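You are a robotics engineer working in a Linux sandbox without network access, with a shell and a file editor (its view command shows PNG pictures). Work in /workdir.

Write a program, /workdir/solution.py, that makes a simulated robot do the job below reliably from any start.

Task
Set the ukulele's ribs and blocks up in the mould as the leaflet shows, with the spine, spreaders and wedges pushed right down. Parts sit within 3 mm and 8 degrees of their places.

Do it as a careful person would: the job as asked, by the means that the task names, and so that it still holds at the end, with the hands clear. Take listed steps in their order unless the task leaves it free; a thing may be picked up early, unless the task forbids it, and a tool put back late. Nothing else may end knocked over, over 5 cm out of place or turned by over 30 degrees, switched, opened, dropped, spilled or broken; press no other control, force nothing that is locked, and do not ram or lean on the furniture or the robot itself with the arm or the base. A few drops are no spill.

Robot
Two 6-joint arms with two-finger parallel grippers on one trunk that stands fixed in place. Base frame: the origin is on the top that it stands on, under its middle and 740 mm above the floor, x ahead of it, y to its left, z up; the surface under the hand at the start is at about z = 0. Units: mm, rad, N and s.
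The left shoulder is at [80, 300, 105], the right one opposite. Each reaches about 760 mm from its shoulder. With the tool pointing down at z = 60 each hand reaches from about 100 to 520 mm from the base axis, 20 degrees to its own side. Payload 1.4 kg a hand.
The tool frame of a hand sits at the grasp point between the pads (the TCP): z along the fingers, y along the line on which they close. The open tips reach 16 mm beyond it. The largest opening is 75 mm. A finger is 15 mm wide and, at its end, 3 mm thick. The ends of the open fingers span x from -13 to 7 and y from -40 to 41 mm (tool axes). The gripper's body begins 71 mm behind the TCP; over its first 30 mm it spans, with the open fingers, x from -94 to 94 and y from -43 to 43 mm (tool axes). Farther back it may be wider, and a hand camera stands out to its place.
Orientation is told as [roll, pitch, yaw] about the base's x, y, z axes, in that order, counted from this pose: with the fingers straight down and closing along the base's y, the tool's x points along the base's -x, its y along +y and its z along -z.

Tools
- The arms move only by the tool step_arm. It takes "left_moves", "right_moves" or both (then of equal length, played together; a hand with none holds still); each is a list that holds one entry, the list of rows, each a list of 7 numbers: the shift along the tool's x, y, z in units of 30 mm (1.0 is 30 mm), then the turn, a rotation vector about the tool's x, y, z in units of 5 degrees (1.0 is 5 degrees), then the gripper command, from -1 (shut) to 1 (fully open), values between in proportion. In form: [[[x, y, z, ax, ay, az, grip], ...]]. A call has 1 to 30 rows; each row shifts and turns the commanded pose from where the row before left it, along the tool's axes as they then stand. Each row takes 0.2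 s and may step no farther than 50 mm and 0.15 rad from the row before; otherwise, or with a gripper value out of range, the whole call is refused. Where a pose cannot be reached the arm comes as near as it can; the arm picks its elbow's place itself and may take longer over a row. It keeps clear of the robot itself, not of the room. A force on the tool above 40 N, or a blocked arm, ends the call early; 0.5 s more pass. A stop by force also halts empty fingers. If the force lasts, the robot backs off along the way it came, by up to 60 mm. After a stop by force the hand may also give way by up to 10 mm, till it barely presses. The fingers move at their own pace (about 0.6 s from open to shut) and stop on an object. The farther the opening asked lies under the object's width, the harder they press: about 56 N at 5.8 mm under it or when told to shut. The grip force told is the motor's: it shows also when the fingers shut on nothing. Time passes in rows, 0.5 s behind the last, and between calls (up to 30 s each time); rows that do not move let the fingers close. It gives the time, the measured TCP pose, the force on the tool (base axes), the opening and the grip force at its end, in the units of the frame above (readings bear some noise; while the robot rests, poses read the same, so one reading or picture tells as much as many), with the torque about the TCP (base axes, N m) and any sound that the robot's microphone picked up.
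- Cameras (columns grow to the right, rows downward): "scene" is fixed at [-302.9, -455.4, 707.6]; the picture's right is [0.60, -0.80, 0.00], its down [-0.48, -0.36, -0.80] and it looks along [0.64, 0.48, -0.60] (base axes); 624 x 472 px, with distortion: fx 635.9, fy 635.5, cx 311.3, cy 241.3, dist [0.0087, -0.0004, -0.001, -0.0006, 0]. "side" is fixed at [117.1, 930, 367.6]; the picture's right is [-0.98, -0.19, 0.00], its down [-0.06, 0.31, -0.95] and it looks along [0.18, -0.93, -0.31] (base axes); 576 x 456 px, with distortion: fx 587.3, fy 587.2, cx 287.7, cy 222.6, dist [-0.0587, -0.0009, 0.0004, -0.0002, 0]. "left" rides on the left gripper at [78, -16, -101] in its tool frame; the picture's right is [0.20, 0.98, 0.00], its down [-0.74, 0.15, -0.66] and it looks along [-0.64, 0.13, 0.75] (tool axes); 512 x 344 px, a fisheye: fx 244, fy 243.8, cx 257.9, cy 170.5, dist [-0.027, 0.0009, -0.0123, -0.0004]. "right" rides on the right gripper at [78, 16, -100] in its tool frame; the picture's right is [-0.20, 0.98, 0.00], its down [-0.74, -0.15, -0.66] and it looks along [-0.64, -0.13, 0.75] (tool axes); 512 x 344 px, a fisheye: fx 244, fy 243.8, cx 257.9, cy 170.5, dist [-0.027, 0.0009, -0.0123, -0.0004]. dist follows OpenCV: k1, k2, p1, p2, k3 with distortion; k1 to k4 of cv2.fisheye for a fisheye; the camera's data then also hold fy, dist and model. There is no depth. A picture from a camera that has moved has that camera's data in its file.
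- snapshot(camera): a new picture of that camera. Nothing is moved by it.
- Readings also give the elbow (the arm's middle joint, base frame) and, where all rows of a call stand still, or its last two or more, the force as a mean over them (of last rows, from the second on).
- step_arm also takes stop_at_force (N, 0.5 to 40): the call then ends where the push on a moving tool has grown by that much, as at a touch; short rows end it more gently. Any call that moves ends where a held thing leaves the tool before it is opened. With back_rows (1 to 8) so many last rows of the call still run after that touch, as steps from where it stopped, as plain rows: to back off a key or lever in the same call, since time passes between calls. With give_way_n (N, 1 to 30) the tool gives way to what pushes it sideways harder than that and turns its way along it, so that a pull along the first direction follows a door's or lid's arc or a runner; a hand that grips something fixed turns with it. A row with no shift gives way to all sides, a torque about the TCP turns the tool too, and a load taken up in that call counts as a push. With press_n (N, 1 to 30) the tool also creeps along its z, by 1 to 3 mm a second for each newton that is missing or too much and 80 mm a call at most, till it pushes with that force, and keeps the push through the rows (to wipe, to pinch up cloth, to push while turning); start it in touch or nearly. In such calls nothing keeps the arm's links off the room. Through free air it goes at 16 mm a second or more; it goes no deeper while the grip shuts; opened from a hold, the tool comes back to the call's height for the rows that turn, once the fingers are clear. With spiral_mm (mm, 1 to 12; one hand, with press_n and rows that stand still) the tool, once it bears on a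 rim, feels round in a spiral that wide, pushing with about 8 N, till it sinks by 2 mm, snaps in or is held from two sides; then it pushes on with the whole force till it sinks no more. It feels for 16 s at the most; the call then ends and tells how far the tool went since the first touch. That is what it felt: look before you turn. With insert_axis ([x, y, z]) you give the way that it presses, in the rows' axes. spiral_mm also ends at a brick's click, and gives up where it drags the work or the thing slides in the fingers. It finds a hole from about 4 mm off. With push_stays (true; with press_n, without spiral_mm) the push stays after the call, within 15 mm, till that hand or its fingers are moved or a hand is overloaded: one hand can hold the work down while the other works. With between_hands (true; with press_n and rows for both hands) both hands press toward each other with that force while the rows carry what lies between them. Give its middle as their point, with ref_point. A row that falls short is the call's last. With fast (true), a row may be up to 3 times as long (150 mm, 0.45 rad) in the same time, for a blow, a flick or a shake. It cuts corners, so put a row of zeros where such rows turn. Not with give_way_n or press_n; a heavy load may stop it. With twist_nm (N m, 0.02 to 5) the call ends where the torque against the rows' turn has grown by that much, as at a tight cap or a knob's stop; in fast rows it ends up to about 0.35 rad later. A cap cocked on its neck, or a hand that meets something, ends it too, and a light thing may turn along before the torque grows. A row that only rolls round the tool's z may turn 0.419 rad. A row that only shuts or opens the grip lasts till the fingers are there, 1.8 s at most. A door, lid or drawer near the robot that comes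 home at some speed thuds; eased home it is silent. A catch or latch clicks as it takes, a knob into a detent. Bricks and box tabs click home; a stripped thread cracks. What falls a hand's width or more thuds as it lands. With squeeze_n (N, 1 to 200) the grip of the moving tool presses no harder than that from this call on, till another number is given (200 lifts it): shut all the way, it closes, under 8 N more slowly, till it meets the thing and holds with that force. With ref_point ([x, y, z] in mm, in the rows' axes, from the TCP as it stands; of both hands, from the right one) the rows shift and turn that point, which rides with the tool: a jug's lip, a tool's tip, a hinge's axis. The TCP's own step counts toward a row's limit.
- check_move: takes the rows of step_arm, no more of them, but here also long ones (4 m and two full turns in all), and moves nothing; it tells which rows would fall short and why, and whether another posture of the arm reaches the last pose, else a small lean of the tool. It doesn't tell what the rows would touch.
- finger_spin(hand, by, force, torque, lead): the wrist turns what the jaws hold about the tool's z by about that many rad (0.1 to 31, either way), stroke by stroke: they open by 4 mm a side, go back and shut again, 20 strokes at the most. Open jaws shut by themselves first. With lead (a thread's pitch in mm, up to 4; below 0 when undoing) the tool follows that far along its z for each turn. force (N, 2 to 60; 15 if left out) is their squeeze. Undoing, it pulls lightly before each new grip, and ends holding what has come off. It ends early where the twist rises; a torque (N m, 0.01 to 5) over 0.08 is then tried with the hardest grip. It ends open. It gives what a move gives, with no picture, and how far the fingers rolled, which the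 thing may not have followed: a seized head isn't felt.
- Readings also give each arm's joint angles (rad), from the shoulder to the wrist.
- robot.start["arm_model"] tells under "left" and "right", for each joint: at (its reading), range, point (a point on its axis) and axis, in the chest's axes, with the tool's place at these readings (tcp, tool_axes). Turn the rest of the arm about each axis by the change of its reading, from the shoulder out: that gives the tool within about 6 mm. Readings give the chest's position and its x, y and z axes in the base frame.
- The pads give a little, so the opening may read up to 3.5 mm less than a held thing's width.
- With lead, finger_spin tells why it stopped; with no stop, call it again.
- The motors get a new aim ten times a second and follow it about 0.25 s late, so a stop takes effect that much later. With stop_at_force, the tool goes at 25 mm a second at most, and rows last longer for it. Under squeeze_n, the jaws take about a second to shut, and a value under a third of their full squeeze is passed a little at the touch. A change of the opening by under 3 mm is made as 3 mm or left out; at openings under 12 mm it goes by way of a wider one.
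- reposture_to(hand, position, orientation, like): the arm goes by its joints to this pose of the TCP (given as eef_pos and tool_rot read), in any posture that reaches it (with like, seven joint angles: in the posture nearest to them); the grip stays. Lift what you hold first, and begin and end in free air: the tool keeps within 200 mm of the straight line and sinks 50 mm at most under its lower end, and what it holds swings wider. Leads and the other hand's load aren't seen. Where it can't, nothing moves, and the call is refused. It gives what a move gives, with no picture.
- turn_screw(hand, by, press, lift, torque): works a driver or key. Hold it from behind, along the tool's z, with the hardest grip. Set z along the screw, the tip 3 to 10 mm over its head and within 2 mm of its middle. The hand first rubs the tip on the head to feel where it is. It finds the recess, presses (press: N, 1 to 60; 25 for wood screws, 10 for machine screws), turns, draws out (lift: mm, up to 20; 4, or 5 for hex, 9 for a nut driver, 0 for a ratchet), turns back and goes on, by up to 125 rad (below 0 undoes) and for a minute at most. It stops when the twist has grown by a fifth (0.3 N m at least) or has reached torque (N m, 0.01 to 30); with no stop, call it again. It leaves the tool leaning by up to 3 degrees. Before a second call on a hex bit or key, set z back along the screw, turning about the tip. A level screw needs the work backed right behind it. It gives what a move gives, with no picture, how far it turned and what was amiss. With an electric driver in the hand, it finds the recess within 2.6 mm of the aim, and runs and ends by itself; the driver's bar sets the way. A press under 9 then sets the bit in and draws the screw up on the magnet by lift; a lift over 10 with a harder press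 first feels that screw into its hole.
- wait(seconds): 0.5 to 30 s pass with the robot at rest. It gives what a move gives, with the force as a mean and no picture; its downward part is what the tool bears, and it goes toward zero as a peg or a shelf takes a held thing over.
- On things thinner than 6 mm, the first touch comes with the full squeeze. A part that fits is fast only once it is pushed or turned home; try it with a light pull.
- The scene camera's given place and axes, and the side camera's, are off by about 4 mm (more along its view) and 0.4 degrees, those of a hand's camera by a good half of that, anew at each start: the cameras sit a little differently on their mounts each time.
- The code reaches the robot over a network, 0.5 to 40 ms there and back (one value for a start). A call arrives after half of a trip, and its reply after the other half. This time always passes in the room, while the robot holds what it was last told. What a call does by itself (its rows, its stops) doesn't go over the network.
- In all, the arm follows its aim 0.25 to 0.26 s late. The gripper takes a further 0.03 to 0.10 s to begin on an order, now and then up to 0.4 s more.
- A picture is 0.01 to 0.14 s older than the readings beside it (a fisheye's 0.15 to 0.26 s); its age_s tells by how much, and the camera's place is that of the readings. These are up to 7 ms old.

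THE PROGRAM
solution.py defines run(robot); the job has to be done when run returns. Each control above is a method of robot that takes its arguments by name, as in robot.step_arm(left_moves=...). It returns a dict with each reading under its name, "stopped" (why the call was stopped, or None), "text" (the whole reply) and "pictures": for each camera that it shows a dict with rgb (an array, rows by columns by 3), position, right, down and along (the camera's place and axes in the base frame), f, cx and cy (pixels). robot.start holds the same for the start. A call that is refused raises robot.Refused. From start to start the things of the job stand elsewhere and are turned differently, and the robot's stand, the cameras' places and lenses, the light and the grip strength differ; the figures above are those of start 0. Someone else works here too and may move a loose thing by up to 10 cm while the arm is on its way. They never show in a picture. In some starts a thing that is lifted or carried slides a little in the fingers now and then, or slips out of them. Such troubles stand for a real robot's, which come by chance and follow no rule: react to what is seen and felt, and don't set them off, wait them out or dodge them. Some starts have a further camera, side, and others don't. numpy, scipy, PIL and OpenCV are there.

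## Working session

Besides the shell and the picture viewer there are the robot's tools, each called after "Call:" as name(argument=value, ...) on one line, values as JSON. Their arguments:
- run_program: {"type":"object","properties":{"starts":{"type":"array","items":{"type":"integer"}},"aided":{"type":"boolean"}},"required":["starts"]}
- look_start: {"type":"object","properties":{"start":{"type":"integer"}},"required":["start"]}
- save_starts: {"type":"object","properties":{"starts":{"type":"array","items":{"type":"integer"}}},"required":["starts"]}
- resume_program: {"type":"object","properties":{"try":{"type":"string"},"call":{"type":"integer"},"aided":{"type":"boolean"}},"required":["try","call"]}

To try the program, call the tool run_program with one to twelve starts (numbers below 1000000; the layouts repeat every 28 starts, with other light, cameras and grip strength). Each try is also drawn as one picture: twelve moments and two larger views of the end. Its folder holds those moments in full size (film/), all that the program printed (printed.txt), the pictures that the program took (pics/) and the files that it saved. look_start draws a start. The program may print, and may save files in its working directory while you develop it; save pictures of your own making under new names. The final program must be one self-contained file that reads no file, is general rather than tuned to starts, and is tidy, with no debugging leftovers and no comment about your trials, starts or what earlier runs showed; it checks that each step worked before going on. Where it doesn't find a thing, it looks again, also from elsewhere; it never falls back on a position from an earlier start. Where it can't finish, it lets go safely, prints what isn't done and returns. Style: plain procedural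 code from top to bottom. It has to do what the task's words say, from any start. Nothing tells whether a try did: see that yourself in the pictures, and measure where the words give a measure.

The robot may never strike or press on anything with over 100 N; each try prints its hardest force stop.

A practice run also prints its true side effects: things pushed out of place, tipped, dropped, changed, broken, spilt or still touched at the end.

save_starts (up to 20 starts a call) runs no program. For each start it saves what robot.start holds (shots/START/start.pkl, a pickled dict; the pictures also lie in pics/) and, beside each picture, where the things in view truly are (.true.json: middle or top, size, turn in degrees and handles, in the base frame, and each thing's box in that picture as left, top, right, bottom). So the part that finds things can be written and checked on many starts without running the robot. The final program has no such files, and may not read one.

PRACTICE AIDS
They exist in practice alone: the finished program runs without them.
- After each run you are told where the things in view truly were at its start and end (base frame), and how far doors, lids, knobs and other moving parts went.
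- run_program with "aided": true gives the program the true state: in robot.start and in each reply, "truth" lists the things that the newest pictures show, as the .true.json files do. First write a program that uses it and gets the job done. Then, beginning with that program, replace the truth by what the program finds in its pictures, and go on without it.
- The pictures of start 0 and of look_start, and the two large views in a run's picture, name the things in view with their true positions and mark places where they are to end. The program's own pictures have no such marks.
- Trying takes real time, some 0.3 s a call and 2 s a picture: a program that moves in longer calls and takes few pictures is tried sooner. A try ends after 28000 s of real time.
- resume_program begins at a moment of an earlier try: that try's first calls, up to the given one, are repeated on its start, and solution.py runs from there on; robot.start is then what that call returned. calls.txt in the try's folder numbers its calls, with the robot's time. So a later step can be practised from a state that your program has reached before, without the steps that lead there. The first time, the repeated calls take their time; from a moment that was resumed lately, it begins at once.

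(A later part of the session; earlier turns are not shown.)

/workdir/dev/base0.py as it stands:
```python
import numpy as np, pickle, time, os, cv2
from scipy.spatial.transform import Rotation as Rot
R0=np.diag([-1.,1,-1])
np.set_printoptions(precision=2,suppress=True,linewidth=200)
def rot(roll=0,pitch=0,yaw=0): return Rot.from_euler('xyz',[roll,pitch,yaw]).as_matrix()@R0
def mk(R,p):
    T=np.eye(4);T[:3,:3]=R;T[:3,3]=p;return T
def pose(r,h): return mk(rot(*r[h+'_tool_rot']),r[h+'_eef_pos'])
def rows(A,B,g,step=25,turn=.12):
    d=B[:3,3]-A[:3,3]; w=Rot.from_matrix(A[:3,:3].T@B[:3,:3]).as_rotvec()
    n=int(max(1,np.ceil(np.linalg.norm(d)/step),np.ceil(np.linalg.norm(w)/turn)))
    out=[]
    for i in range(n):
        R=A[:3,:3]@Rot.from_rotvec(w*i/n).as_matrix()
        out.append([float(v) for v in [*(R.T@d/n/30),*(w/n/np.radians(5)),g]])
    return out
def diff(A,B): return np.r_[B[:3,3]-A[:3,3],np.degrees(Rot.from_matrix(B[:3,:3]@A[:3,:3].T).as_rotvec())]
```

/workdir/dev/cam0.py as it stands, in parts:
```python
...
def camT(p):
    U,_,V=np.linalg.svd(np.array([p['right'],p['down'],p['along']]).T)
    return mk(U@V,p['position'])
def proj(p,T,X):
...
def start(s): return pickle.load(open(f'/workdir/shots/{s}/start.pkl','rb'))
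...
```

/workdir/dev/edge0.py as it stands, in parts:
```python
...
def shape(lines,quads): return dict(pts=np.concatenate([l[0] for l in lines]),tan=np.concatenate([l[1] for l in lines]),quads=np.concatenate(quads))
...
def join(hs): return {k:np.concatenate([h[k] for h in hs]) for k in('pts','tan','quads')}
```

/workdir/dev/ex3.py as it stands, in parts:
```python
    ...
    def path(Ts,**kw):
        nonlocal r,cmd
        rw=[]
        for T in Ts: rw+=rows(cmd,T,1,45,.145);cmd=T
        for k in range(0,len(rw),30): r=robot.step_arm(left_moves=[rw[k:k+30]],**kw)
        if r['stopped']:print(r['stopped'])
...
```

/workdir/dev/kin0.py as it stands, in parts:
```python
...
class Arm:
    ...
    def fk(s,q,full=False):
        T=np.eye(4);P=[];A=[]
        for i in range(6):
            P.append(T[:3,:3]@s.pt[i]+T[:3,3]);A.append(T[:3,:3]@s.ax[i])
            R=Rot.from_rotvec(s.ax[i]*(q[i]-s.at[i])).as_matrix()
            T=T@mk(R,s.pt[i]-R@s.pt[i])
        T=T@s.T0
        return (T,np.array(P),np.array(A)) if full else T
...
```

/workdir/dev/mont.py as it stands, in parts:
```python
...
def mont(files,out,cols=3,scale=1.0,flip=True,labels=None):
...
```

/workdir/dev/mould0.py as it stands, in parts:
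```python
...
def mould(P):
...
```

View /workdir/start0/pics/000_scene.png

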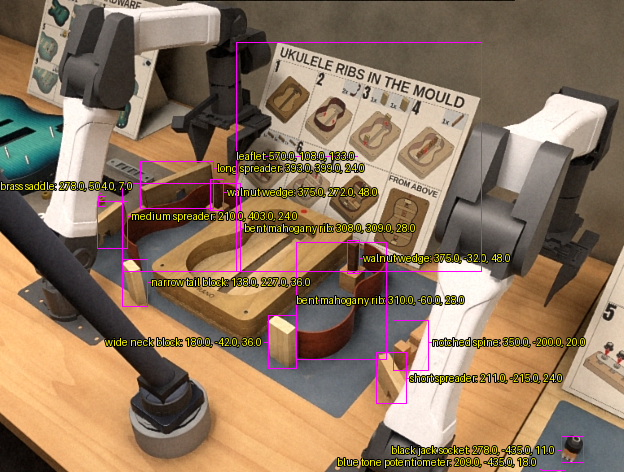

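View /workdir/start0/pics/000_left.png

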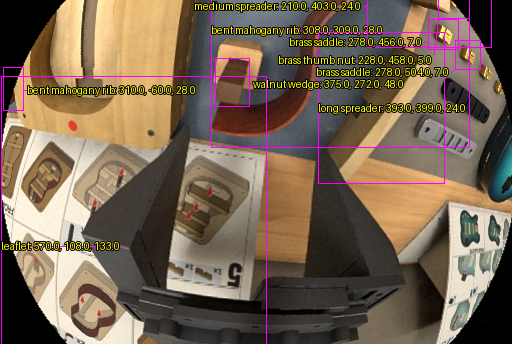

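```bash
cd /workdir; cat dev/mont.py; ls runs/006_start5 runs/006_start5/pics | head -80; cat runs/006_start5/printed.txt | head -30; ls v
```

```text
import sys,cv2,numpy as np
def mont(files,out,cols=3,scale=1.0,flip=True,labels=None):
    ims=[]
    for i,f in enumerate(files):
        im=cv2.imread(f) if isinstance(f,str) else f
        if flip: im=im[::-1,::-1]
        im=cv2.resize(np.ascontiguousarray(im),None,fx=scale,fy=scale,interpolation=cv2.INTER_CUBIC if scale>1 else cv2.INTER_AREA)
        lab=labels[i] if labels else (f.split('/')[-1] if isinstance(f,str) else str(i))
        cv2.putText(im,lab,(4,14),0,.5,(0,255,0),1);ims.append(im)
    H=max(i.shape[0] for i in ims);W=max(i.shape[1] for i in ims)
    ims=[np.pad(i,((0,H-i.shape[0]),(0,W-i.shape[1]),(0,0))) for i in ims]
    while len(ims)%cols: ims.append(ims[0]*0)
    cv2.imwrite(out,np.vstack([np.hstack(ims[i:i+cols]) for i in range(0,len(ims),cols)]))
if __name__=='__main__':
    mont(sys.argv[4:],sys.argv[1],int(sys.argv[2]),float(sys.argv[3]))
runs/006_start5:
calls.txt
film
film.png
log.pkl
pics
printed.txt
solution.py

runs/006_start5/pics:
000_left.json
000_left.png
000_right.json
000_right.png
000_scene.json
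000_scene.png
000_side.json
000_side.png
002_left.json
002_left.png
004_left.json
004_left.png
007_left.json
007_left.png
009_left.json
009_left.png
011_left.json
011_left.png
014_left.json
014_left.png
017_right.json
017_right.png
020_right.json
020_right.png
022_right.json
022_right.png
024_right.json
024_right.png
027_right.json
027_right.png
029_right.json
029_right.png
034_left.json
034_left.png
035_right.json
035_right.png
038_left.json
038_left.png
039_right.json
039_right.png
042_left.json
042_left.png
043_right.json
043_right.png
047_left.json
047_left.png
048_right.json
048_right.png
053_right.json
053_right.png
056_right.json
056_right.png
060_right.json
060_right.png
061_left.json
061_left.png
072_left.json
072_left.png
077_left.json
077_left.png
079_left.json
079_left.png
086_right.json
086_right.png
090_right.json
090_right.png
093_right.json
093_right.png
094_left.json
094_left.png
left 6 [ 4.31 -2.6   1.54 -1.43  3.84 -2.8   7.62  3.57 -2.8   0.07  3.61  1.38 -0.52  0.15  0.14] 1.207174504904816
right 6 [ 4.98  1.17  1.27 -2.02  2.75 -2.75  8.09  0.28 -3.15  0.77  1.69  0.12 -0.49 -0.08 -0.15] 1.097136459417991
limit -0.06795371594509358
walnut [-0.31  3.43 -0.82  0.98 -0.24  0.07] 12.8 51.9
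limit -0.06795371594509358
limit -0.06795371594509358
stopped in row 3 (left hand): the force on the tool passed its limit at 40 N (the readings are from after the stop); the commanded pose is now the measured one t: 94.7
left_eef_pos: [445.3, 98.6, 129.0]
left_tool_rot: [-0.098, -0.136, 0.021]
left_wrist_force: [3.9, -2.4, 1.3]
left_wrist_torque: [-0.05, -0.04, 0.0]
left_opening: 12.8
left_grip_force: 52.3
left_joint angles: [0.428, 0.7, 0.0, 0.85, 1.426, 1.541, 0.445]
left_elbow: [232.8, 220.9, 307.1]
right_eef_pos: [274.4, -248.4, 186.0]
right_tool_rot: [0.05, -0.386, 0.004]
right_wrist_force: [-0.9, -0.4, -0.2]
right_wrist_torque: [0.03, 0.05, 0.01]
right_opening: 75.0
right_grip_force: 0.1
right_joint angles: [0.218, -0.356, 0.0, 1.874, 1.234, 1.6, 0.199]
right_elbow: [-9.9, -316.0, 353.1]
left joints allow a turn about the tool's z of: [2.618, -1.571]
chest position: [-0.1, -0.1, 104.9]
chest axes: [[1.0, 0.0, 0.0], [0.0, 1.0, 0.0], [0.0, 0.0, 1.0]]
stops so far: 1, the hardest at 40 N
stopped in row 3 (left hand): the force on the tool passed its limit at 40 N (the readings are from after the stop); the commanded pose is now the measured one
limit -0.06795371594509358
tail block [-1.36 -1.55 -0.48 -0.75  0.96 -0.02] 29.2 51.9
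a.png
b.png
m0.png
m1.png
m2.png
m3.png
m4.png
```

```bash
cd /workdir; cat > /tmp/a.py <<'E'
import sys;sys.path.insert(0,'/workdir/dev')
import pickle,numpy as np
from mont import mont
log=pickle.load(open('/workdir/runs/006_start5/log.pkl','rb'))
print([(i,l[0],l[1]) for i,l in enumerate(log[1:],1)])
sel=[l for l in log[1:] if l[0] in('walnutheld','tail blockpre','tail blockheld','mediumpre','mediumheld','spineown','neckown','shortown','spinepre')]
mont([l[3]['pictures'][l[1]]['rgb'][...,::-1] for l in sel],'/workdir/v/a.png',3,1.0,True,[l[0] for l in sel])
E
python3 /tmp/a.py
```

```text
[(1, 'cal', 'left'), (2, 'cal', 'left'), (3, 'cal', 'left'), (4, 'cal', 'left'), (5, 'cal', 'left'), (6, 'cal', 'left'), (7, 'cal', 'right'), (8, 'cal', 'right'), (9, 'cal', 'right'), (10, 'cal', 'right'), (11, 'cal', 'right'), (12, 'cal', 'right'), (13, 'fing', 'left'), (14, 'fing', 'right'), (15, 'fing', 'left'), (16, 'fing', 'right'), (17, 'fing', 'left'), (18, 'fing', 'right'), (19, 'fing', 'left'), (20, 'fing', 'right'), (21, 'empty', 'right'), (22, 'empty', 'right'), (23, 'empty', 'right'), (24, 'emptyown', 'left'), (25, 'walnutpre', 'left'), (26, 'walnutat', 'left'), (27, 'walnutheld', 'left'), (28, 'walnut', 'right'), (29, 'walnut', 'right'), (30, 'walnut', 'right'), (31, 'walnutown', 'left'), (32, 'tail blockpre', 'left'), (33, 'tail blockat', 'left'), (34, 'tail blockheld', 'left'), (35, 'tail block', 'right'), (36, 'tail block', 'right'), (37, 'tail block', 'right'), (38, 'tail blockown', 'left'), (39, 'mediumpre', 'left'), (40, 'mediumat', 'left'), (41, 'mediumheld', 'left'), (42, 'medium', 'right'), (43, 'medium', 'right'), (44, 'medium', 'right'), (45, 'mediumown', 'left'), (46, 'neckpre', 'right'), (47, 'neckat', 'right'), (48, 'neckheld', 'right'), (49, 'neck', 'left'),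 (50, 'neck', 'left'), (51, 'neck', 'left'), (52, 'neckown', 'right'), (53, 'spinepre', 'right'), (54, 'spineat', 'right'), (55, 'spineheld', 'right'), (56, 'spine', 'left'), (57, 'spine', 'left'), (58, 'spine', 'left'), (59, 'spineown', 'right'), (60, 'shortpre', 'right'), (61, 'shortat', 'right'), (62, 'shortheld', 'right'), (63, 'short', 'left'), (64, 'short', 'left'), (65, 'short', 'left'), (66, 'shortown', 'right')]
```

View /workdir/v/a.png

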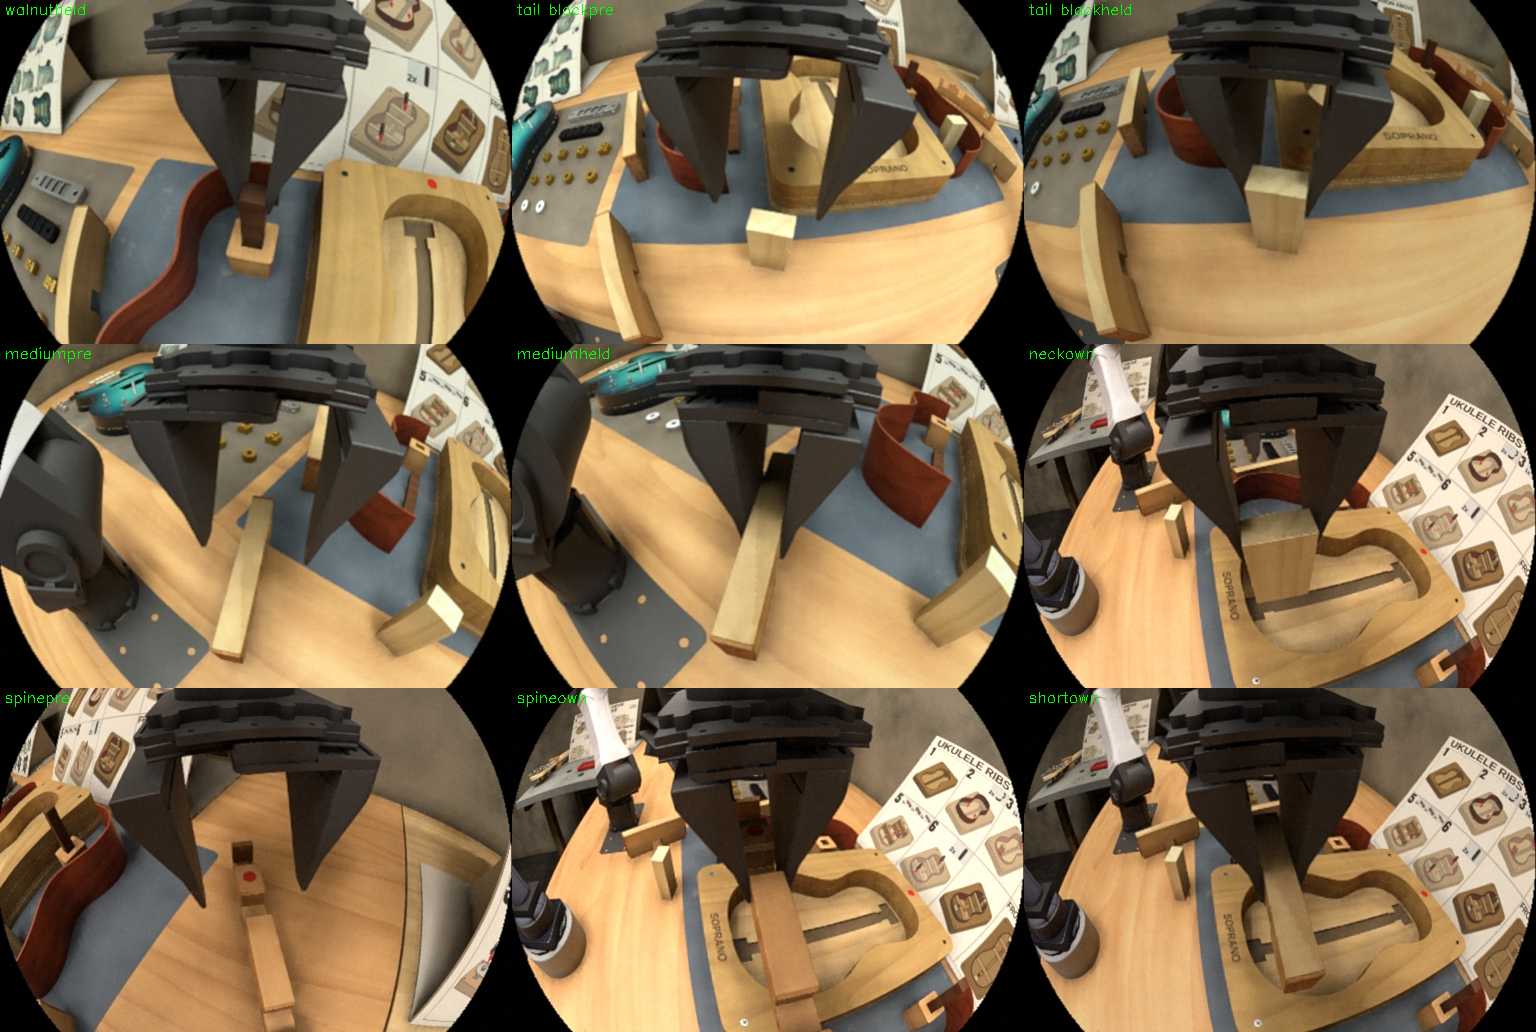

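```bash
cd /workdir; cat > /tmp/a.py <<'E'
import sys;sys.path.insert(0,'/workdir/dev')
from kin0 import *
np.set_printoptions(precision=3,suppress=True,linewidth=200)
d=pickle.load(open('shots/0/start.pkl','rb'))
print(list(d.keys()));print({k:(v if k!='rgb' else 0) for k,v in d['pictures']['left'].items()})
for h in('left','right'):
    a=Arm(d['arm_model'][h],np.array(d['chest position']))
    print(a.rng.T)
    T,P,A=a.fk(np.array([0,0,0,0,np.pi/2,0]),True);print(T);print(np.c_[P,A])
    print(a.at,a.T0)
for s in range(0,28,3):
    d=pickle.load(open(f'shots/{s}/start.pkl','rb'));print(s,d['chest position'],d['arm_model']['left']['point'][0],d['arm_model']['right']['point'][0])
E
python3 /tmp/a.py; sed -n 1,60p dev/ex3.py
```

```text
['stopped', 'text', 't', 'left_eef_pos', 'left_tool_rot', 'left_wrist_force', 'left_wrist_torque', 'left_opening', 'left_grip_force', 'left_joint angles', 'left_elbow', 'right_eef_pos', 'right_tool_rot', 'right_wrist_force', 'right_wrist_torque', 'right_opening', 'right_grip_force', 'right_joint angles', 'right_elbow', 'chest position', 'chest axes', 'pictures', 'arm_model']
{'position': array([320. , 278.1, 216.8]), 'right': array([-0.208,  0.978, -0.016]), 'down': array([0.737, 0.168, 0.654]), 'along': array([ 0.642,  0.124, -0.756]), 'f': 244.0, 'cx': 257.9, 'cy': 170.5, 'fy': 243.8, 'dist': array([-0.027,  0.001, -0.012, -0.   ]), 'model': 'fisheye', 'age_s': 0.192, 'rgb': 0}
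[[-2.583 -1.536  0.035 -1.536  0.035 -2.059]
 [ 3.019  2.059  3.054  1.536  3.107  2.059]]
[[  1.     -0.      0.     64.117]
 [  0.      1.     -0.    300.117]
 [ -0.      0.      1.    854.359]
 [  0.      0.      0.      1.   ]]
[[ 60.1   300.1    64.1     0.      0.     -1.   ]
 [ 80.101 300.106 105.     -0.      1.      0.   ]
 [ 80.109 300.033 369.037  -0.      1.      0.   ]
 [ 20.076 300.098 614.056  -0.      1.      0.   ]
 [-19.374 300.097 688.083  -1.     -0.      0.   ]
 [ 20.147 300.083 723.361  -0.      0.     -1.   ]]
[0.01  0.432 1.334 1.375 1.554 0.016] [[ -1.     -0.006   0.    398.7  ]
 [ -0.006   1.     -0.017 293.2  ]
 [ -0.     -0.017  -1.    115.8  ]
 [  0.      0.      0.      1.   ]]
[[-2.583 -1.536  0.035 -1.536  0.035 -2.059]
 [ 3.019  2.059  3.054  1.536  3.107  2.059]]
[[   1.       0.       0.      64.149]
 [  -0.       1.      -0.    -299.945]
 [  -0.       0.       1.     854.288]
 [   0.       0.       0.       1.   ]]
[[  60.1   -299.9     64.1      0.       0.       1.   ]
 [  80.101 -299.871  105.       0.       1.       0.   ]
 [  80.095 -299.837  368.994    0.       1.      -0.   ]
 [  20.08  -299.871  614.015    0.       1.      -0.   ]
 [ -19.386 -299.904  687.98     1.      -0.      -0.   ]
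 [  20.08  -299.863  723.32     0.      -0.       1.   ]]
[0.009 0.445 1.289 1.409 1.554 0.017] [[  -1.       0.009   -0.001  400.9  ]
 [   0.009    1.       0.017 -293.5  ]
 [   0.001    0.017   -1.     122.6  ]
 [   0.       0.       0.       1.   ]]
0 [0.1, 0.1, 105.0] [60.0, 300.0, -40.9] [60.0, -300.0, -40.9]
3 [0.0, -0.1, 105.0] [60.0, 300.0, -40.9] [60.0, -300.0, -40.9]
6 [0.0, 0.0, 104.9] [60.0, 300.0, -40.9] [60.0, -300.0, -40.9]
9 [-0.0, -0.0, 105.0] [60.0, 300.0, -40.9] [60.0, -300.0, -40.9]
12 [-0.2, 0.1, 105.0] [60.0, 300.0, -40.9] [60.0, -300.0, -40.9]
15 [-0.1, 0.1, 105.1] [60.0, 300.0, -40.9] [60.0, -300.0, -40.9]
18 [-0.0, 0.0, 105.0] [60.0, 300.0, -40.9] [60.0, -300.0, -40.9]
21 [0.2, 0.1, 105.0] [60.0, 300.0, -40.9] [60.0, -300.0, -40.9]
24 [0.1, 0.1, 105.1] [60.0, 300.0, -40.9] [60.0, -300.0, -40.9]
27 [-0.1, 0.2, 105.0] [60.0, 300.0, -40.9] [60.0, -300.0, -40.9]
import sys; sys.path.insert(0,'/workdir/dev')
from base0 import *
from kin0 import Arm,J
np.set_printoptions(precision=1,suppress=True,linewidth=200)
def run(robot):
    r=robot.start;h='left'
    a=Arm(r['arm_model'][h],np.array(r['chest position']));cmd=pose(r,h)
    rng=np.random.default_rng(1)
    def path(Ts,**kw):
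        nonlocal r,cmd
        rw=[]
        for T in Ts: rw+=rows(cmd,T,1,45,.145);cmd=T
        for k in range(0,len(rw),30): r=robot.step_arm(left_moves=[rw[k:k+30]],**kw)
        if r['stopped']:print(r['stopped'])
    def qn(): return a.ik(pose(r,h),np.array(r[h+'_joint angles'])[J])[0]
    T=mk(rot(0,-.1,-.3),[300,100,125]);path([T,T]);q0,_=a.ik(T)
    for j in(0,1,2,3):
        o=[]
        path([a.fk(q0-.03*np.eye(6)[j])]*2)
        for k in range(30):
            path([a.fk(q0+(.01+.001*k)*np.eye(6)[j])]);o.append(1000*(qn()-q0)[j])
        print('ramp',j+1,np.array(o))
    band=np.array([8,20,16,18,18,14])*1e-3
    for name,amps,hold in(('none',[],1),('d12',np.linspace(1.8,.5,12),1),('d24',np.linspace(1.8,.4,24),1),('d10x2',np.linspace(1.5,.5,10),2),('big',np.linspace(3,.5,20),1)):
        E=[]
        for k in range(8):
            q=q0+rng.normal(0,.02,6)
            path([a.fk(q)]+[a.fk(q+band*A*(-1)**i) for i,A in enumerate(amps) for _ in range(hold)]+[a.fk(q)])
            E.append(np.r_[1000*(qn()-q),diff(a.fk(q),pose(r,h))[:3]])
        print(name,'mean',np.mean(E,0),'sd',np.std(E,0))
    for j in(0,1,2,3):
        path([a.fk(q0+band*A*(-1)**i) for i,A in enumerate(np.linspace(2,.5,14))]+[a.fk(q0)])
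        o=[]
        for A in np.arange(.6,3,.15):
            q1=qn();path([a.fk(qc:=q1*np.eye(6)[j]+q0*(1-np.eye(6)[j])+A*band*np.eye(6)[j]),a.fk(qc-A*band*np.eye(6)[j])]);o.append(1000*(qn()-q1)[j])
        print('pulse',j+1,np.array(o))
    for k in range(3):
        r=robot.wait(seconds=3);print(1000*(qn()-q0),r['left_wrist_force'])
```

```bash
mkdir -p /workdir/src; cd /workdir/src
cat > 00_head.py <<'E'
"""Set a ukulele's ribs, blocks, spine, spreaders and wedges up in their mould.

All places are in the mould's frame, in mm: the origin lies on the table under the mould's
middle, x points to its red dot and z up. Poses are 4 x 4 matrices.
"""
import itertools
from types import SimpleNamespace

import cv2
import numpy as np
from scipy.interpolate import CubicSpline
from scipy.spatial import cKDTree
from scipy.spatial.transform import Rotation


class GiveUp(Exception):
    """The job cannot be finished."""
E
cat > 10_geometry.py <<'E'
# ---------------------------------------------------------------------------------------------
# Geometry
# ---------------------------------------------------------------------------------------------

X, Y, Z = range(3)
inverse = np.linalg.inv
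norm = np.linalg.norm


def unit(vectors):
    return vectors / (norm(vectors, axis=-1, keepdims=True) + 1e-12)


def frame(rotation, place):
    pose = np.zeros(np.broadcast_shapes(np.shape(rotation)[:-2], np.shape(place)[:-1]) + (4, 4))
    pose[..., :3, :3] = rotation
    pose[..., :3, 3] = place
    pose[..., 3, 3] = 1
    return pose


def shift(x=0.0, y=0.0, z=0.0):
    return frame(np.eye(3), np.stack(np.broadcast_arrays(x, y, z), -1))


def spin(axis, angle):
    """A turn about a coordinate axis."""
    pose = frame(np.eye(3), np.zeros(np.shape(angle) + (3,)))
    i, j = (axis + 1) % 3, (axis + 2) % 3
    pose[..., i, i] = pose[..., j, j] = np.cos(angle)
    pose[..., j, i] = np.sin(angle)
    pose[..., i, j] = -np.sin(angle)
    return pose


def twist(step):
    """The pose for six numbers: a shift and a rotation vector."""
    step = np.array(step, float)
    return frame(Rotation.from_rotvec(step[..., 3:]).as_matrix(), step[..., :3])


def untwist(pose):
    turn = Rotation.from_matrix(pose[..., :3, :3]).as_rotvec()
    return np.concatenate([pose[..., :3, 3], turn], -1)


def apply(pose, points):
    return points @ np.swapaxes(pose[..., :3, :3], -1, -2) + pose[..., None, :3, 3]


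def between(start, end, spacing):
    """Poses on the straight way from start (left out) to end, about spacing mm apart."""
    step = untwist(inverse(start) @ end)
    count = int(max(norm(step[:3]), 200 * norm(step[3:])) / spacing) + 1
    return start @ twist(np.outer(np.arange(1, count + 1) / count, step))


def wrap(angle):
    return (angle + np.pi) % (2 * np.pi) - np.pi
E
cat > 40_arm.py <<'E'
# ---------------------------------------------------------------------------------------------
# The arms: kinematics, and what the pictures teach about their errors
# ---------------------------------------------------------------------------------------------

SHOULDER = (20.0, 105.0)
UPPER_ARM = 264.0
FOREARM = (-60.0, 245.0)
WRIST = 74.0
WRIST_TO_TOOL = (44.0, 0.0, 166.3)
DOWN = np.diag([-1.0, 1.0, -1.0, 1.0])
READY = np.array([0.0, 0.1, 1.6, 1.2, 0.0, 0.0])
FRICTION = np.array([8, 20, 16, 18, 18, 14]) / 1000

# The errors of an arm, six numbers a row: where its base stands, then for each joint its
# offset, gain, backlash and sag, and last how the tool sits on the wrist.
ERROR_MEAN = np.zeros((6, 6))
ERROR_MEAN[3] = [0.003, 0, 0, 0.003, 0.003, 0.003]
ERROR_SPREAD = np.array([
    [12, 12, 1.5, 0.002, 0.002, 0.03],
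    [0.04] * 6,
    [0.005] * 6,
    [0.002, 0.001, 0.001, 0.002, 0.002, 0.002],
    [0, 0.01, 0.01, 0.01, 0.01, 0],
    [1, 1, 1, 0.005, 0.005, 0.005]])


def links(arm, joints):
    """The frames of the six joints and of the tool in the base frame, as the motors tell."""
    joints = np.moveaxis(joints, -1, 0)
    steps = [shift(*arm.foot) @ spin(Z, joints[0]),
             shift(SHOULDER[0], 0, SHOULDER[1]) @ spin(Y, joints[1]),
             shift(z=UPPER_ARM) @ spin(Y, joints[2]),
             shift(FOREARM[0], 0, FOREARM[1]) @ spin(Y, joints[3]),
             shift(z=WRIST) @ spin(X, joints[4]),
             spin(Z, joints[5]),
             shift(*WRIST_TO_TOOL)]
    return list(itertools.accumulate(steps, np.matmul))


def solve_joints(arm, pose):
    """The joint angles for a tool pose in the base frame; NaN where it is too far."""
    wrist = (pose @ inverse(shift(*WRIST_TO_TOOL)))[..., :3, 3] - arm.foot
    swing = np.arctan2(wrist[..., Y], wrist[..., X])
    upright = spin(Z, -swing) @ pose
    pitch = np.arctan2(upright[..., X, Z], upright[..., Z, Z]) % (2 * np.pi)
    bend = -np.arcsin(np.clip(upright[..., Y, Z], -1, 1))
    rolled = spin(X, -bend) @ spin(Y, -pitch) @ upright
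    roll = np.arctan2(rolled[..., Y, X], rolled[..., X, X])
    out = np.hypot(wrist[..., X], wrist[..., Y]) - SHOULDER[0] - WRIST * np.sin(pitch)
    up = wrist[..., Z] - SHOULDER[1] - WRIST * np.cos(pitch)
    forearm = np.hypot(*FOREARM)
    cosine = (out ** 2 + up ** 2 - UPPER_ARM ** 2 - forearm ** 2) / (2 * UPPER_ARM * forearm)
    fold = np.arccos(np.where(np.abs(cosine) <= 1, cosine, np.nan))
    lift = np.arctan2(out, up) - np.arctan2(forearm * np.sin(fold), UPPER_ARM + forearm * cosine)
    elbow = fold - np.arctan2(*FOREARM)
    return np.stack([swing, lift, elbow, pitch - lift - elbow, bend, roll], -1)


def joint_room(arm, joints):
    """How far the nearest joint is from its limit; below zero where out of reach."""
    room = np.minimum(joints - arm.limits[:, 0], arm.limits[:, 1] - joints).min(-1)
    return np.nan_to_num(room, nan=-1.0)


def joint_errors(arm, joints, slack, errors):
    frames = links(arm, joints)
    hand = frames[-1] @ shift(-WRIST_TO_TOOL[X], 0, -100)
    load = np.stack([np.cross(hand[..., :3, 3] - joint[..., :3, 3], joint[..., :3, axis])[..., Z]
                     for joint, axis in zip(frames, (Z, Y, Y, Y, X, Z))], -1) / 300
    return errors[1] + errors[2] * (joints - READY) - errors[3] * slack + errors[4] * load


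def tool_pose(arm, joints, slack=0.0, errors=None):
    """Where the tool truly is at these readings, in the mould's frame."""
    errors = arm.errors if errors is None else errors
    true_joints = joints + joint_errors(arm, joints, slack, errors)
    return arm.base @ twist(errors[0]) @ links(arm, true_joints)[-1] @ twist(errors[5])


def joints_for(arm, pose):
    """The readings at which the tool truly has this pose."""
    errors = arm.errors
    in_base = inverse(arm.base @ twist(errors[0])) @ pose @ inverse(twist(errors[5]))
    true_joints = solve_joints(arm, in_base)
    return true_joints - joint_errors(arm, true_joints - errors[1], 0.0, errors)


def calibrate(arm):
    """Fit the arm's errors to all poses that its camera has measured."""
    joints, slack, seen, weights = (np.array(column) for column in zip(*arm.sightings))

    def misfit(scaled):
        errors = ERROR_MEAN + ERROR_SPREAD * scaled.reshape(6, 6)
        off = untwist(inverse(seen) @ tool_pose(arm, joints, slack, errors))
        return (weights @ off[..., None])[..., 0]

    scaled = ((arm.errors - ERROR_MEAN) / (ERROR_SPREAD + 1e-12)).ravel()
    for _ in range(3 if len(joints) < 10 else 1):
        residual = misfit(scaled)
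        slope = np.stack([(misfit(scaled + 0.01 * step) - residual) / 0.01
                          for step in np.eye(36)], -1)
        trust = 1 / np.sqrt(1 + (residual ** 2).sum(1) / (30 if len(joints) >= 6 else np.inf))
        slope = (slope * trust[:, None, None]).reshape(-1, 36)
        residual = (residual * trust[:, None]).ravel()
        normal = slope.T @ slope + np.eye(36)
        scaled = scaled - np.linalg.solve(normal, slope.T @ residual + scaled)
    arm.errors = ERROR_MEAN + ERROR_SPREAD * scaled.reshape(6, 6)


def read_pose(reply, name):
    turn = Rotation.from_euler("xyz", reply[name + "_tool_rot"]).as_matrix()
    return frame(turn, reply[name + "_eef_pos"]) @ DOWN


def new_arm(start, name):
    model = start["arm_model"][name]
    side = 1 if name == "left" else -1
    ranges = np.array(model["range"])[[0, 1, 3, 4, 5, 6]]
    ranges[4] -= np.pi / 2
    ranges[[0, 4, 5]] *= -side
    foot = np.add(model["point"][0], start["chest position"]) * [1, 1, 0]
    arm = SimpleNamespace(
        name=name, side=side, foot=foot, limits=np.sort(ranges), base=np.eye(4),
        errors=ERROR_MEAN.copy(), sightings=[], command=read_pose(start, name),
        lag=np.array([-FRICTION, FRICTION]), slack=np.zeros(6), grip=1.0,
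        opening=start[name + "_opening"], held=None, in_hand=None)
    arm.joints = solve_joints(arm, arm.command)
    return arm
E
cat > /workdir/dev/load.py <<'E'
import glob,sys,types,os
def source(extra=()):
    return '\n\n'.join(open(f).read() for f in sorted(glob.glob('/workdir/src/*.py'))+list(extra))
S=types.ModuleType('S');sys.modules['S']=S
open('/tmp/S_all.py','w').write(source())
exec(compile(source(),'/tmp/S_all.py','exec'),S.__dict__)
import numpy as np
np.set_printoptions(precision=2,suppress=True,linewidth=200)
E
cd /workdir; cat > /tmp/a.py <<'E'
import sys;sys.path.insert(0,'/workdir/dev')
import load,pickle
from S import *
np.set_printoptions(precision=4)
log=pickle.load(open('/workdir/runs/006_start5/log.pkl','rb'))
for h in('left','right'):
    a=new_arm(log[0],h);E=[]
    for l in log[1:]:
        r=l[2];T=read_pose(r,h);q=solve_joints(a,T)
        j=np.array(r[h+'_joint angles'])[[0,1,3,4,5,6]];j[4]-=np.pi/2;j[[0,4,5]]*=-a.side
        E.append(np.r_[q-j,np.abs(links(a,q)[-1]-T).max()])
    print(np.mean(E,0),np.std(E,0));print(a.limits.T)
E
python3 /tmp/a.py
```

```text
[ 0.0004  0.     -0.0002  0.0002  0.0005  0.0006  0.    ] [0.0011 0.0009 0.0011 0.001  0.0011 0.0009 0.    ]
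[[-3.0194 -1.5359  0.0349 -1.5359 -1.5359 -2.0595]
 [ 2.5831  2.0595  3.0543  1.5359  1.5359  2.0595]]
[-0.      0.0004 -0.0005  0.0001 -0.0002  0.0001  0.    ] [0.001  0.0009 0.001  0.001  0.0012 0.001  0.    ]
[[-2.5831 -1.5359  0.0349 -1.5359 -1.5359 -2.0595]
 [ 3.0194  2.0595  3.0543  1.5359  1.5359  2.0595]]
```

```bash
cd /workdir; cat > dev/ex5.py <<'E'
import sys; sys.path.insert(0,'/workdir/dev')
import load,pickle
from S import *
np.set_printoptions(precision=1)
def run(robot):
    r=robot.start;h='left';a=new_arm(r,h);rng=np.random.default_rng(int(r['left_eef_pos'][2]*10));log=[]
    qc=a.joints.copy()
    def send(qs):
        nonlocal r,qc
        rw=[]
        for q in qs:
            T=links(a,q)[-1]
            for P in between(a.command,T,29):
                v=untwist(inverse(a.command)@P);rw.append([*map(float,v[:3]/30),*map(float,np.degrees(v[3:])/5),1]);a.command=P
        for k in range(0,len(rw),30): r=robot.step_arm(left_moves=[rw[k:k+30]])
        if r['stopped']:print(r['stopped'])
        qc=qs[-1];q1=a.joints;a.joints=solve_joints(a,read_pose(r,h));log.append((np.array(qs),q1,a.joints))
        return a.joints-q1
    def err(q): 
        v=untwist(inverse(links(a,q)[-1])@links(a,a.joints)[-1]);return np.r_[v[:3],np.degrees(v[3:])]
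    T=shift(310,60,110)@spin(Y,-.15)@DOWN;q0=solve_joints(a,T);send([q0,q0])
    def comp(q,tol=.002):
        d=q-a.joints;s=(d>0).astype(int);c=np.where(np.abs(d)>tol,q+a.lag[s,range(6)],qc)
        m=send([c,c])
        for j in range(6):
            if abs(m[j])>.003:a.lag[int(m[j]>0),j]+=.5*((c-a.joints)[j]-a.lag[int(m[j]>0),j])
    E=[]
    for k in range(8):
        q=solve_joints(a,T@twist(rng.normal(0,[6,6,6,.02,.02,.02])));e=[]
        for i in range(5):comp(q);e.append(np.r_[err(q),1000*(a.joints-q)])
        E.append(e)
    print('direct');print(np.sqrt(np.mean(np.square(E[1:]),0)));print(a.lag*1000)
    for name,shape in(('back2',[2.5,0,0]),('back3',[3.5,2,1,0,0]),('dither',[2,-1.7,1.5,-1.3,1.1,-1,.9,-.8,.6,0]),('flat',[1.8,-1.6,1.4,-1.3,1.2,-1.2,1.2,-1.2,1.1,-1.1,1.1,-1.1,1,-1,1,-1,0])):
        E=[]
        for k in range(4):
            q=solve_joints(a,T@twist(rng.normal(0,[6,6,6,.02,.02,.02])));e=[];c=q.copy()
            for i in range(5):
                send([c+s*FRICTION*[1,-1,1,-1,1,1] for s in shape]);e.append(np.r_[err(q),1000*(a.joints-q)]);c=c+(q-a.joints)*(1 if i==0 else .6)
            E.append(e)
        print(name);print(np.sqrt(np.mean(np.square(E),0)))
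    pickle.dump(log,open('log.pkl','wb'))
E
cp dev/ex5.py solution.py
```

```text
(no output)
```

Call:
run_program(starts=[2,30])

```text
start 2: the program ran to its end; ended at 222 s after 121 calls; force stops 0; side effects: none; picture: runs/007_start2/film.png
truly, at the start (base frame, mm): bent mahogany rib middle [310.0, -160.0, 28.0], turned -90.0 degrees; bent mahogany rib middle [310.0, 200.0, 28.0], turned 90.0 degrees; wide neck block middle [155.0, -135.0, 36.0], turned -117.0 degrees; narrow tail block middle [123.0, 49.0, 36.0], turned 175.0 degrees; notched spine middle [368.0, -305.0, 20.0], turned 80.0 degrees; long spreader middle [379.0, 308.0, 24.0], turned -31.0 degrees; short spreader middle [101.0, -144.0, 24.0], turned 98.0 degrees; medium spreader middle [211.0, 294.0, 24.0], turned -9.0 degrees; walnut wedge middle [375.0, -132.0, 48.0], turned 0.0 degrees; walnut wedge middle [375.0, 172.0, 48.0], turned 0.0 degrees; brass saddle middle [278.0, 356.0, 7.0], turned -90.0 degrees; silver bridge bar middle [387.0, 440.0, 6.0], turned 0.0 degrees; black tailpiece middle [330.0, 440.0, 6.0], turned 0.0 degrees; brass saddle middle [278.0, 404.0, 7.0], turned -90.0 degrees; brass thumb nut middle [228.0, 358.0, 5.0], turned -90.0 degrees; brass saddle middle [278.0, 452.0, 7.0], turned -90.0 degrees
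truly, at the end (base frame, mm): bent mahogany rib middle [310.0, -160.0, 28.0], turned -90.0 degrees; bent mahogany rib middle [310.0, 200.0, 28.0], turned 90.0 degrees; wide neck block middle [155.0, -135.0, 36.0], turned -117.0 degrees; narrow tail block middle [123.0, 49.0, 36.0], turned 175.0 degrees; notched spine middle [368.0, -305.0, 20.0], turned 80.0 degrees; long spreader middle [379.0, 308.0, 24.0], turned -31.0 degrees; short spreader middle [101.0, -144.0, 24.0], turned 98.0 degrees; medium spreader middle [211.0, 294.0, 24.0], turned -9.0 degrees; walnut wedge middle [375.0, -132.0, 48.0], turned 0.0 degrees; walnut wedge middle [375.0, 172.0, 48.0], turned 0.0 degrees; leaflet middle [571.0, 19.0, 133.0], turned -89.0 degrees; black jack socket middle [278.0, -535.0, 11.0], turned -90.0 degrees; brass saddle middle [278.0, 356.0, 7.0], turned -90.0 degrees; brass thumb nut middle [228.0, 358.0, 5.0], turned -90.0 degrees; blue tone potentiometer middle [209.0, -535.0, 18.0], turned -90.0 degrees; brass saddle middle [278.0, 404.0, 7.0], turned -90.0 degrees
direct
[[1.1 1.  1.3 0.3 0.3 0.3 4.8 6.  8.2 7.8 4.5 5.2]
 [1.1 0.9 1.2 0.1 0.2 0.2 2.4 3.4 3.9 2.5 2.3 2.7]
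 [0.8 0.7 0.9 0.1 0.2 0.1 1.9 3.9 4.2 3.3 1.6 1.7]
 [0.9 0.7 0.7 0.2 0.2 0.1 2.1 3.  2.8 3.8 2.1 1.2]
 [0.8 0.6 1.  0.2 0.3 0.2 2.5 3.9 2.  3.2 2.8 2.1]]
[[ -9.  -25.7 -23.4 -21.7 -18.1 -15.1]
 [  7.9  21.7  14.9  15.9  15.5  11.7]]
back2
[[ 2.1  2.3  2.8  0.8  0.3  0.6  8.2 12.8 10.7 14.5 10.  11.3]
 [ 0.9  0.9  1.3  0.3  0.2  0.3  2.1  6.7  7.8  8.   4.   4.4]
 [ 0.7  1.1  1.3  0.3  0.2  0.2  2.1  3.4  4.2  7.6  4.5  1.9]
 [ 0.2  1.3  1.5  0.3  0.1  0.1  1.6  3.1  4.4  8.4  4.   1.5]
 [ 0.9  0.7  1.6  0.3  0.1  0.2  2.7  3.7  4.6  5.9  3.6  1.2]]
back3
[[ 1.1  1.6  2.   1.1  0.2  0.4  6.9 19.2 19.3 14.  15.2 13.5]
 [ 1.   0.5  0.8  0.3  0.2  0.2  2.7  4.6  7.8  8.8  3.7  4.2]
 [ 1.1  1.3  0.6  0.1  0.2  0.1  2.9  4.4  8.2  4.6  3.1  2.1]
 [ 0.3  0.8  0.7  0.2  0.1  0.1  1.4  3.4  6.2  5.4  2.   2.1]
 [ 0.3  0.5  0.7  0.2  0.1  0.1  1.6  4.1  6.5  5.2  3.4  1.5]]
dither
[[ 2.   1.   4.2  0.6  0.8  0.5  3.7 14.   9.1 11.9  9.1  5.6]
 [ 1.3  0.9  1.3  0.3  0.3  0.2  1.   7.7  6.8  3.6  4.   2.7]
 [ 0.9  0.8  1.6  0.3  0.4  0.2  2.1  7.6  5.9  5.4  5.1  4.1]
 [ 1.3  0.5  1.8  0.3  0.4  0.2  1.1  7.7  4.8  4.3  5.4  3.1]
 [ 1.1  0.3  1.5  0.3  0.3  0.2  1.7  5.7  1.9  4.2  3.7  1.7]]
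flat
[[ 2.   1.8  3.2  0.7  0.4  0.3  3.4  7.9 10.7  8.9  6.7  4.2]
 [ 0.6  0.9  1.3  0.1  0.2  0.2  1.8  1.4  4.2  3.2  2.4  3.9]
 [ 1.   0.7  0.3  0.3  0.2  0.2  1.9  1.1  1.9  3.   4.8  4.2]
 [ 0.7  0.8  1.1  0.3  0.1  0.2  0.5  2.9  2.3  3.5  4.   3.3]
 [ 0.8  0.8  1.2  0.3  0.1  0.1  1.9  2.9  2.2  2.   3.   0.2]]

start 30: the program ran to its end; ended at 222 s after 121 calls; force stops 0; side effects: none; picture: runs/007_start30/film.png
truly, at the start (base frame, mm): bent mahogany rib middle [310.0, -160.0, 28.0], turned -90.0 degrees; bent mahogany rib middle [310.0, 200.0, 28.0], turned 90.0 degrees; wide neck block middle [155.0, -135.0, 36.0], turned -117.0 degrees; narrow tail block middle [123.0, 49.0, 36.0], turned 175.0 degrees; notched spine middle [368.0, -305.0, 20.0], turned 80.0 degrees; long spreader middle [379.0, 308.0, 24.0], turned -31.0 degrees; short spreader middle [101.0, -144.0, 24.0], turned 98.0 degrees; medium spreader middle [211.0, 294.0, 24.0], turned -9.0 degrees; walnut wedge middle [375.0, -132.0, 48.0], turned 0.0 degrees; walnut wedge middle [375.0, 172.0, 48.0], turned 0.0 degrees; brass saddle middle [278.0, 356.0, 7.0], turned -90.0 degrees; silver bridge bar middle [387.0, 440.0, 6.0], turned 0.0 degrees; black tailpiece middle [330.0, 440.0, 6.0], turned 0.0 degrees; brass saddle middle [278.0, 404.0, 7.0], turned -90.0 degrees; brass thumb nut middle [228.0, 358.0, 5.0], turned -90.0 degrees; brass saddle middle [278.0, 452.0, 7.0], turned -90.0 degrees
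truly, at the end (base frame, mm): bent mahogany rib middle [310.0, -160.0, 28.0], turned -90.0 degrees; bent mahogany rib middle [310.0, 200.0, 28.0], turned 90.0 degrees; wide neck block middle [155.0, -135.0, 36.0], turned -117.0 degrees; narrow tail block middle [123.0, 49.0, 36.0], turned 175.0 degrees; notched spine middle [368.0, -305.0, 20.0], turned 80.0 degrees; long spreader middle [379.0, 308.0, 24.0], turned -31.0 degrees; short spreader middle [101.0, -144.0, 24.0], turned 98.0 degrees; medium spreader middle [211.0, 294.0, 24.0], turned -9.0 degrees; walnut wedge middle [375.0, -132.0, 48.0], turned 0.0 degrees; walnut wedge middle [375.0, 172.0, 48.0], turned 0.0 degrees; leaflet middle [571.0, 19.0, 133.0], turned -89.0 degrees; black jack socket middle [278.0, -535.0, 11.0], turned -90.0 degrees; brass saddle middle [278.0, 356.0, 7.0], turned -90.0 degrees; blue tone potentiometer middle [209.0, -535.0, 18.0], turned -90.0 degrees; brass thumb nut middle [228.0, 358.0, 5.0], turned -90.0 degrees; brass saddle middle [278.0, 404.0, 7.0], turned -90.0 degrees
direct
[[1.4 1.  1.9 0.2 0.3 0.3 2.  5.9 7.1 5.8 2.5 4.5]
 [0.8 0.8 1.3 0.2 0.3 0.2 1.8 3.9 2.7 3.1 3.2 3.6]
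 [0.6 1.  0.6 0.2 0.2 0.1 2.1 1.8 1.5 3.8 1.4 0.6]
 [0.5 0.8 0.7 0.2 0.1 0.2 2.5 1.6 2.1 2.4 1.6 2.2]
 [0.6 0.7 0.7 0.1 0.1 0.2 2.4 1.7 1.3 2.  2.  2.8]]
[[ -6.2 -20.  -17.2 -18.2 -14.9  -9.1]
 [  8.7  23.3  13.   17.1  13.1  13.4]]
back2
[[ 2.9  2.5  1.1  0.6  0.7  0.5  2.6 11.3 14.4 15.3  9.2  9.7]
 [ 1.   0.6  1.7  0.5  0.3  0.2  2.4  7.7  7.   8.9  4.8  3.4]
 [ 1.1  0.9  1.5  0.5  0.3  0.2  2.   6.5  6.1  9.7  4.9  4.2]
 [ 1.5  1.6  1.6  0.5  0.6  0.2  1.9  5.8  2.9  9.   4.5  4.1]
 [ 1.3  1.2  0.9  0.4  0.5  0.1  0.9  5.5  5.6  8.9  2.5  1.3]]
back3
[[ 1.3  2.   1.3  1.2  0.3  0.2  9.2 22.7 25.7 20.1 16.3 13.7]
 [ 1.1  0.4  0.4  0.2  0.3  0.2  2.   2.3  3.1  6.1  1.6  1.8]
 [ 1.   0.8  0.9  0.2  0.2  0.1  1.6  2.9  6.5  4.1  3.9  3.2]
 [ 0.7  0.3  0.8  0.2  0.2  0.3  1.5  1.7  2.6  3.7  2.3  4.1]
 [ 0.4  0.9  0.3  0.1  0.1  0.2  1.1  3.5  5.   3.6  1.9  3. ]]
dither
[[ 1.9  0.9  2.6  0.8  0.5  0.2  4.1 12.  10.3 10.6  8.2  4.1]
 [ 0.7  0.9  0.6  0.2  0.2  0.1  2.5  4.8  6.5  3.5  4.1  2.5]
 [ 0.4  0.6  0.7  0.4  0.1  0.1  1.5  6.3  6.5  5.6  4.7  3.2]
 [ 0.4  0.7  1.   0.4  0.2  0.1  1.9  5.1  3.   4.3  3.6  3.1]
 [ 0.5  0.5  1.2  0.3  0.3  0.1  0.9  5.2  2.7  4.5  1.5  2.2]]
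flat
[[ 1.7  1.4  2.7  0.8  0.9  0.3  3.8 14.   7.9 11.4  7.2  4.4]
 [ 1.2  1.3  0.8  0.2  0.2  0.1  1.1  8.4  8.6  2.7  2.1  2.4]
 [ 0.5  0.9  1.   0.3  0.2  0.1  1.5  7.8  7.2  5.1  4.1  3.3]
 [ 0.4  0.6  1.1  0.4  0.3  0.2  2.3  7.7  5.9  5.5  4.1  4.6]
 [ 1.   0.8  1.2  0.4  0.4  0.2  1.1  4.4  3.8  4.7  3.4  2.9]]
```

```bash
cd /workdir
cat > /tmp/a.py <<'E'
import sys;sys.path.insert(0,'/workdir/dev')
import load,pickle
from S import *
from mont import mont
import cam0
log=pickle.load(open('/workdir/runs/006_start5/log.pkl','rb'))
ims=[]
def one(p,r,h):
    T=inverse(read_pose(r,h))@cam0.camT(p);o=r[h+'_opening']/2
    im=cv2.resize((255*(p['rgb'][...,::-1]/255.)**.6).astype(np.uint8),None,fx=3,fy=3,interpolation=cv2.INTER_CUBIC)
    for s in(1,-1):
        for x,t,z,c in [(7.5,0,16,0),(7.5,3,16,0),(-7,0,16,1),(-7,3,16,1),(7.5,7,-17,0),(7.5,0,-17,0),(-33,0,-17,1),(7.5,22,-47,0),(7.5,0,-47,0),(-57,0,-47,1),(7.5,24,-71,0),(-76,0,-71,1),(7.5,0,-71,0)]:
            u=(cam0.proj(p,T,np.array([x,s*(o+t),z]))+.5)*3-.5;cv2.circle(im,(int(u[0]),int(u[1])),3,[(0,255,0),(0,0,255)][c],-1)
    return im[3*115:,3*80:3*430]
for s in(0,9):
    d=cam0.start(s);ims.append(one(d['pictures']['left'],d,'left'))
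for i in(15,19):
    l=log[i];ims.append(one(l[3]['pictures'][l[1]],l[2],l[1]))
mont(ims,'/workdir/v/a.png',2,.75,True)
E
python3 /tmp/a.py
```

```text
(no output)
```

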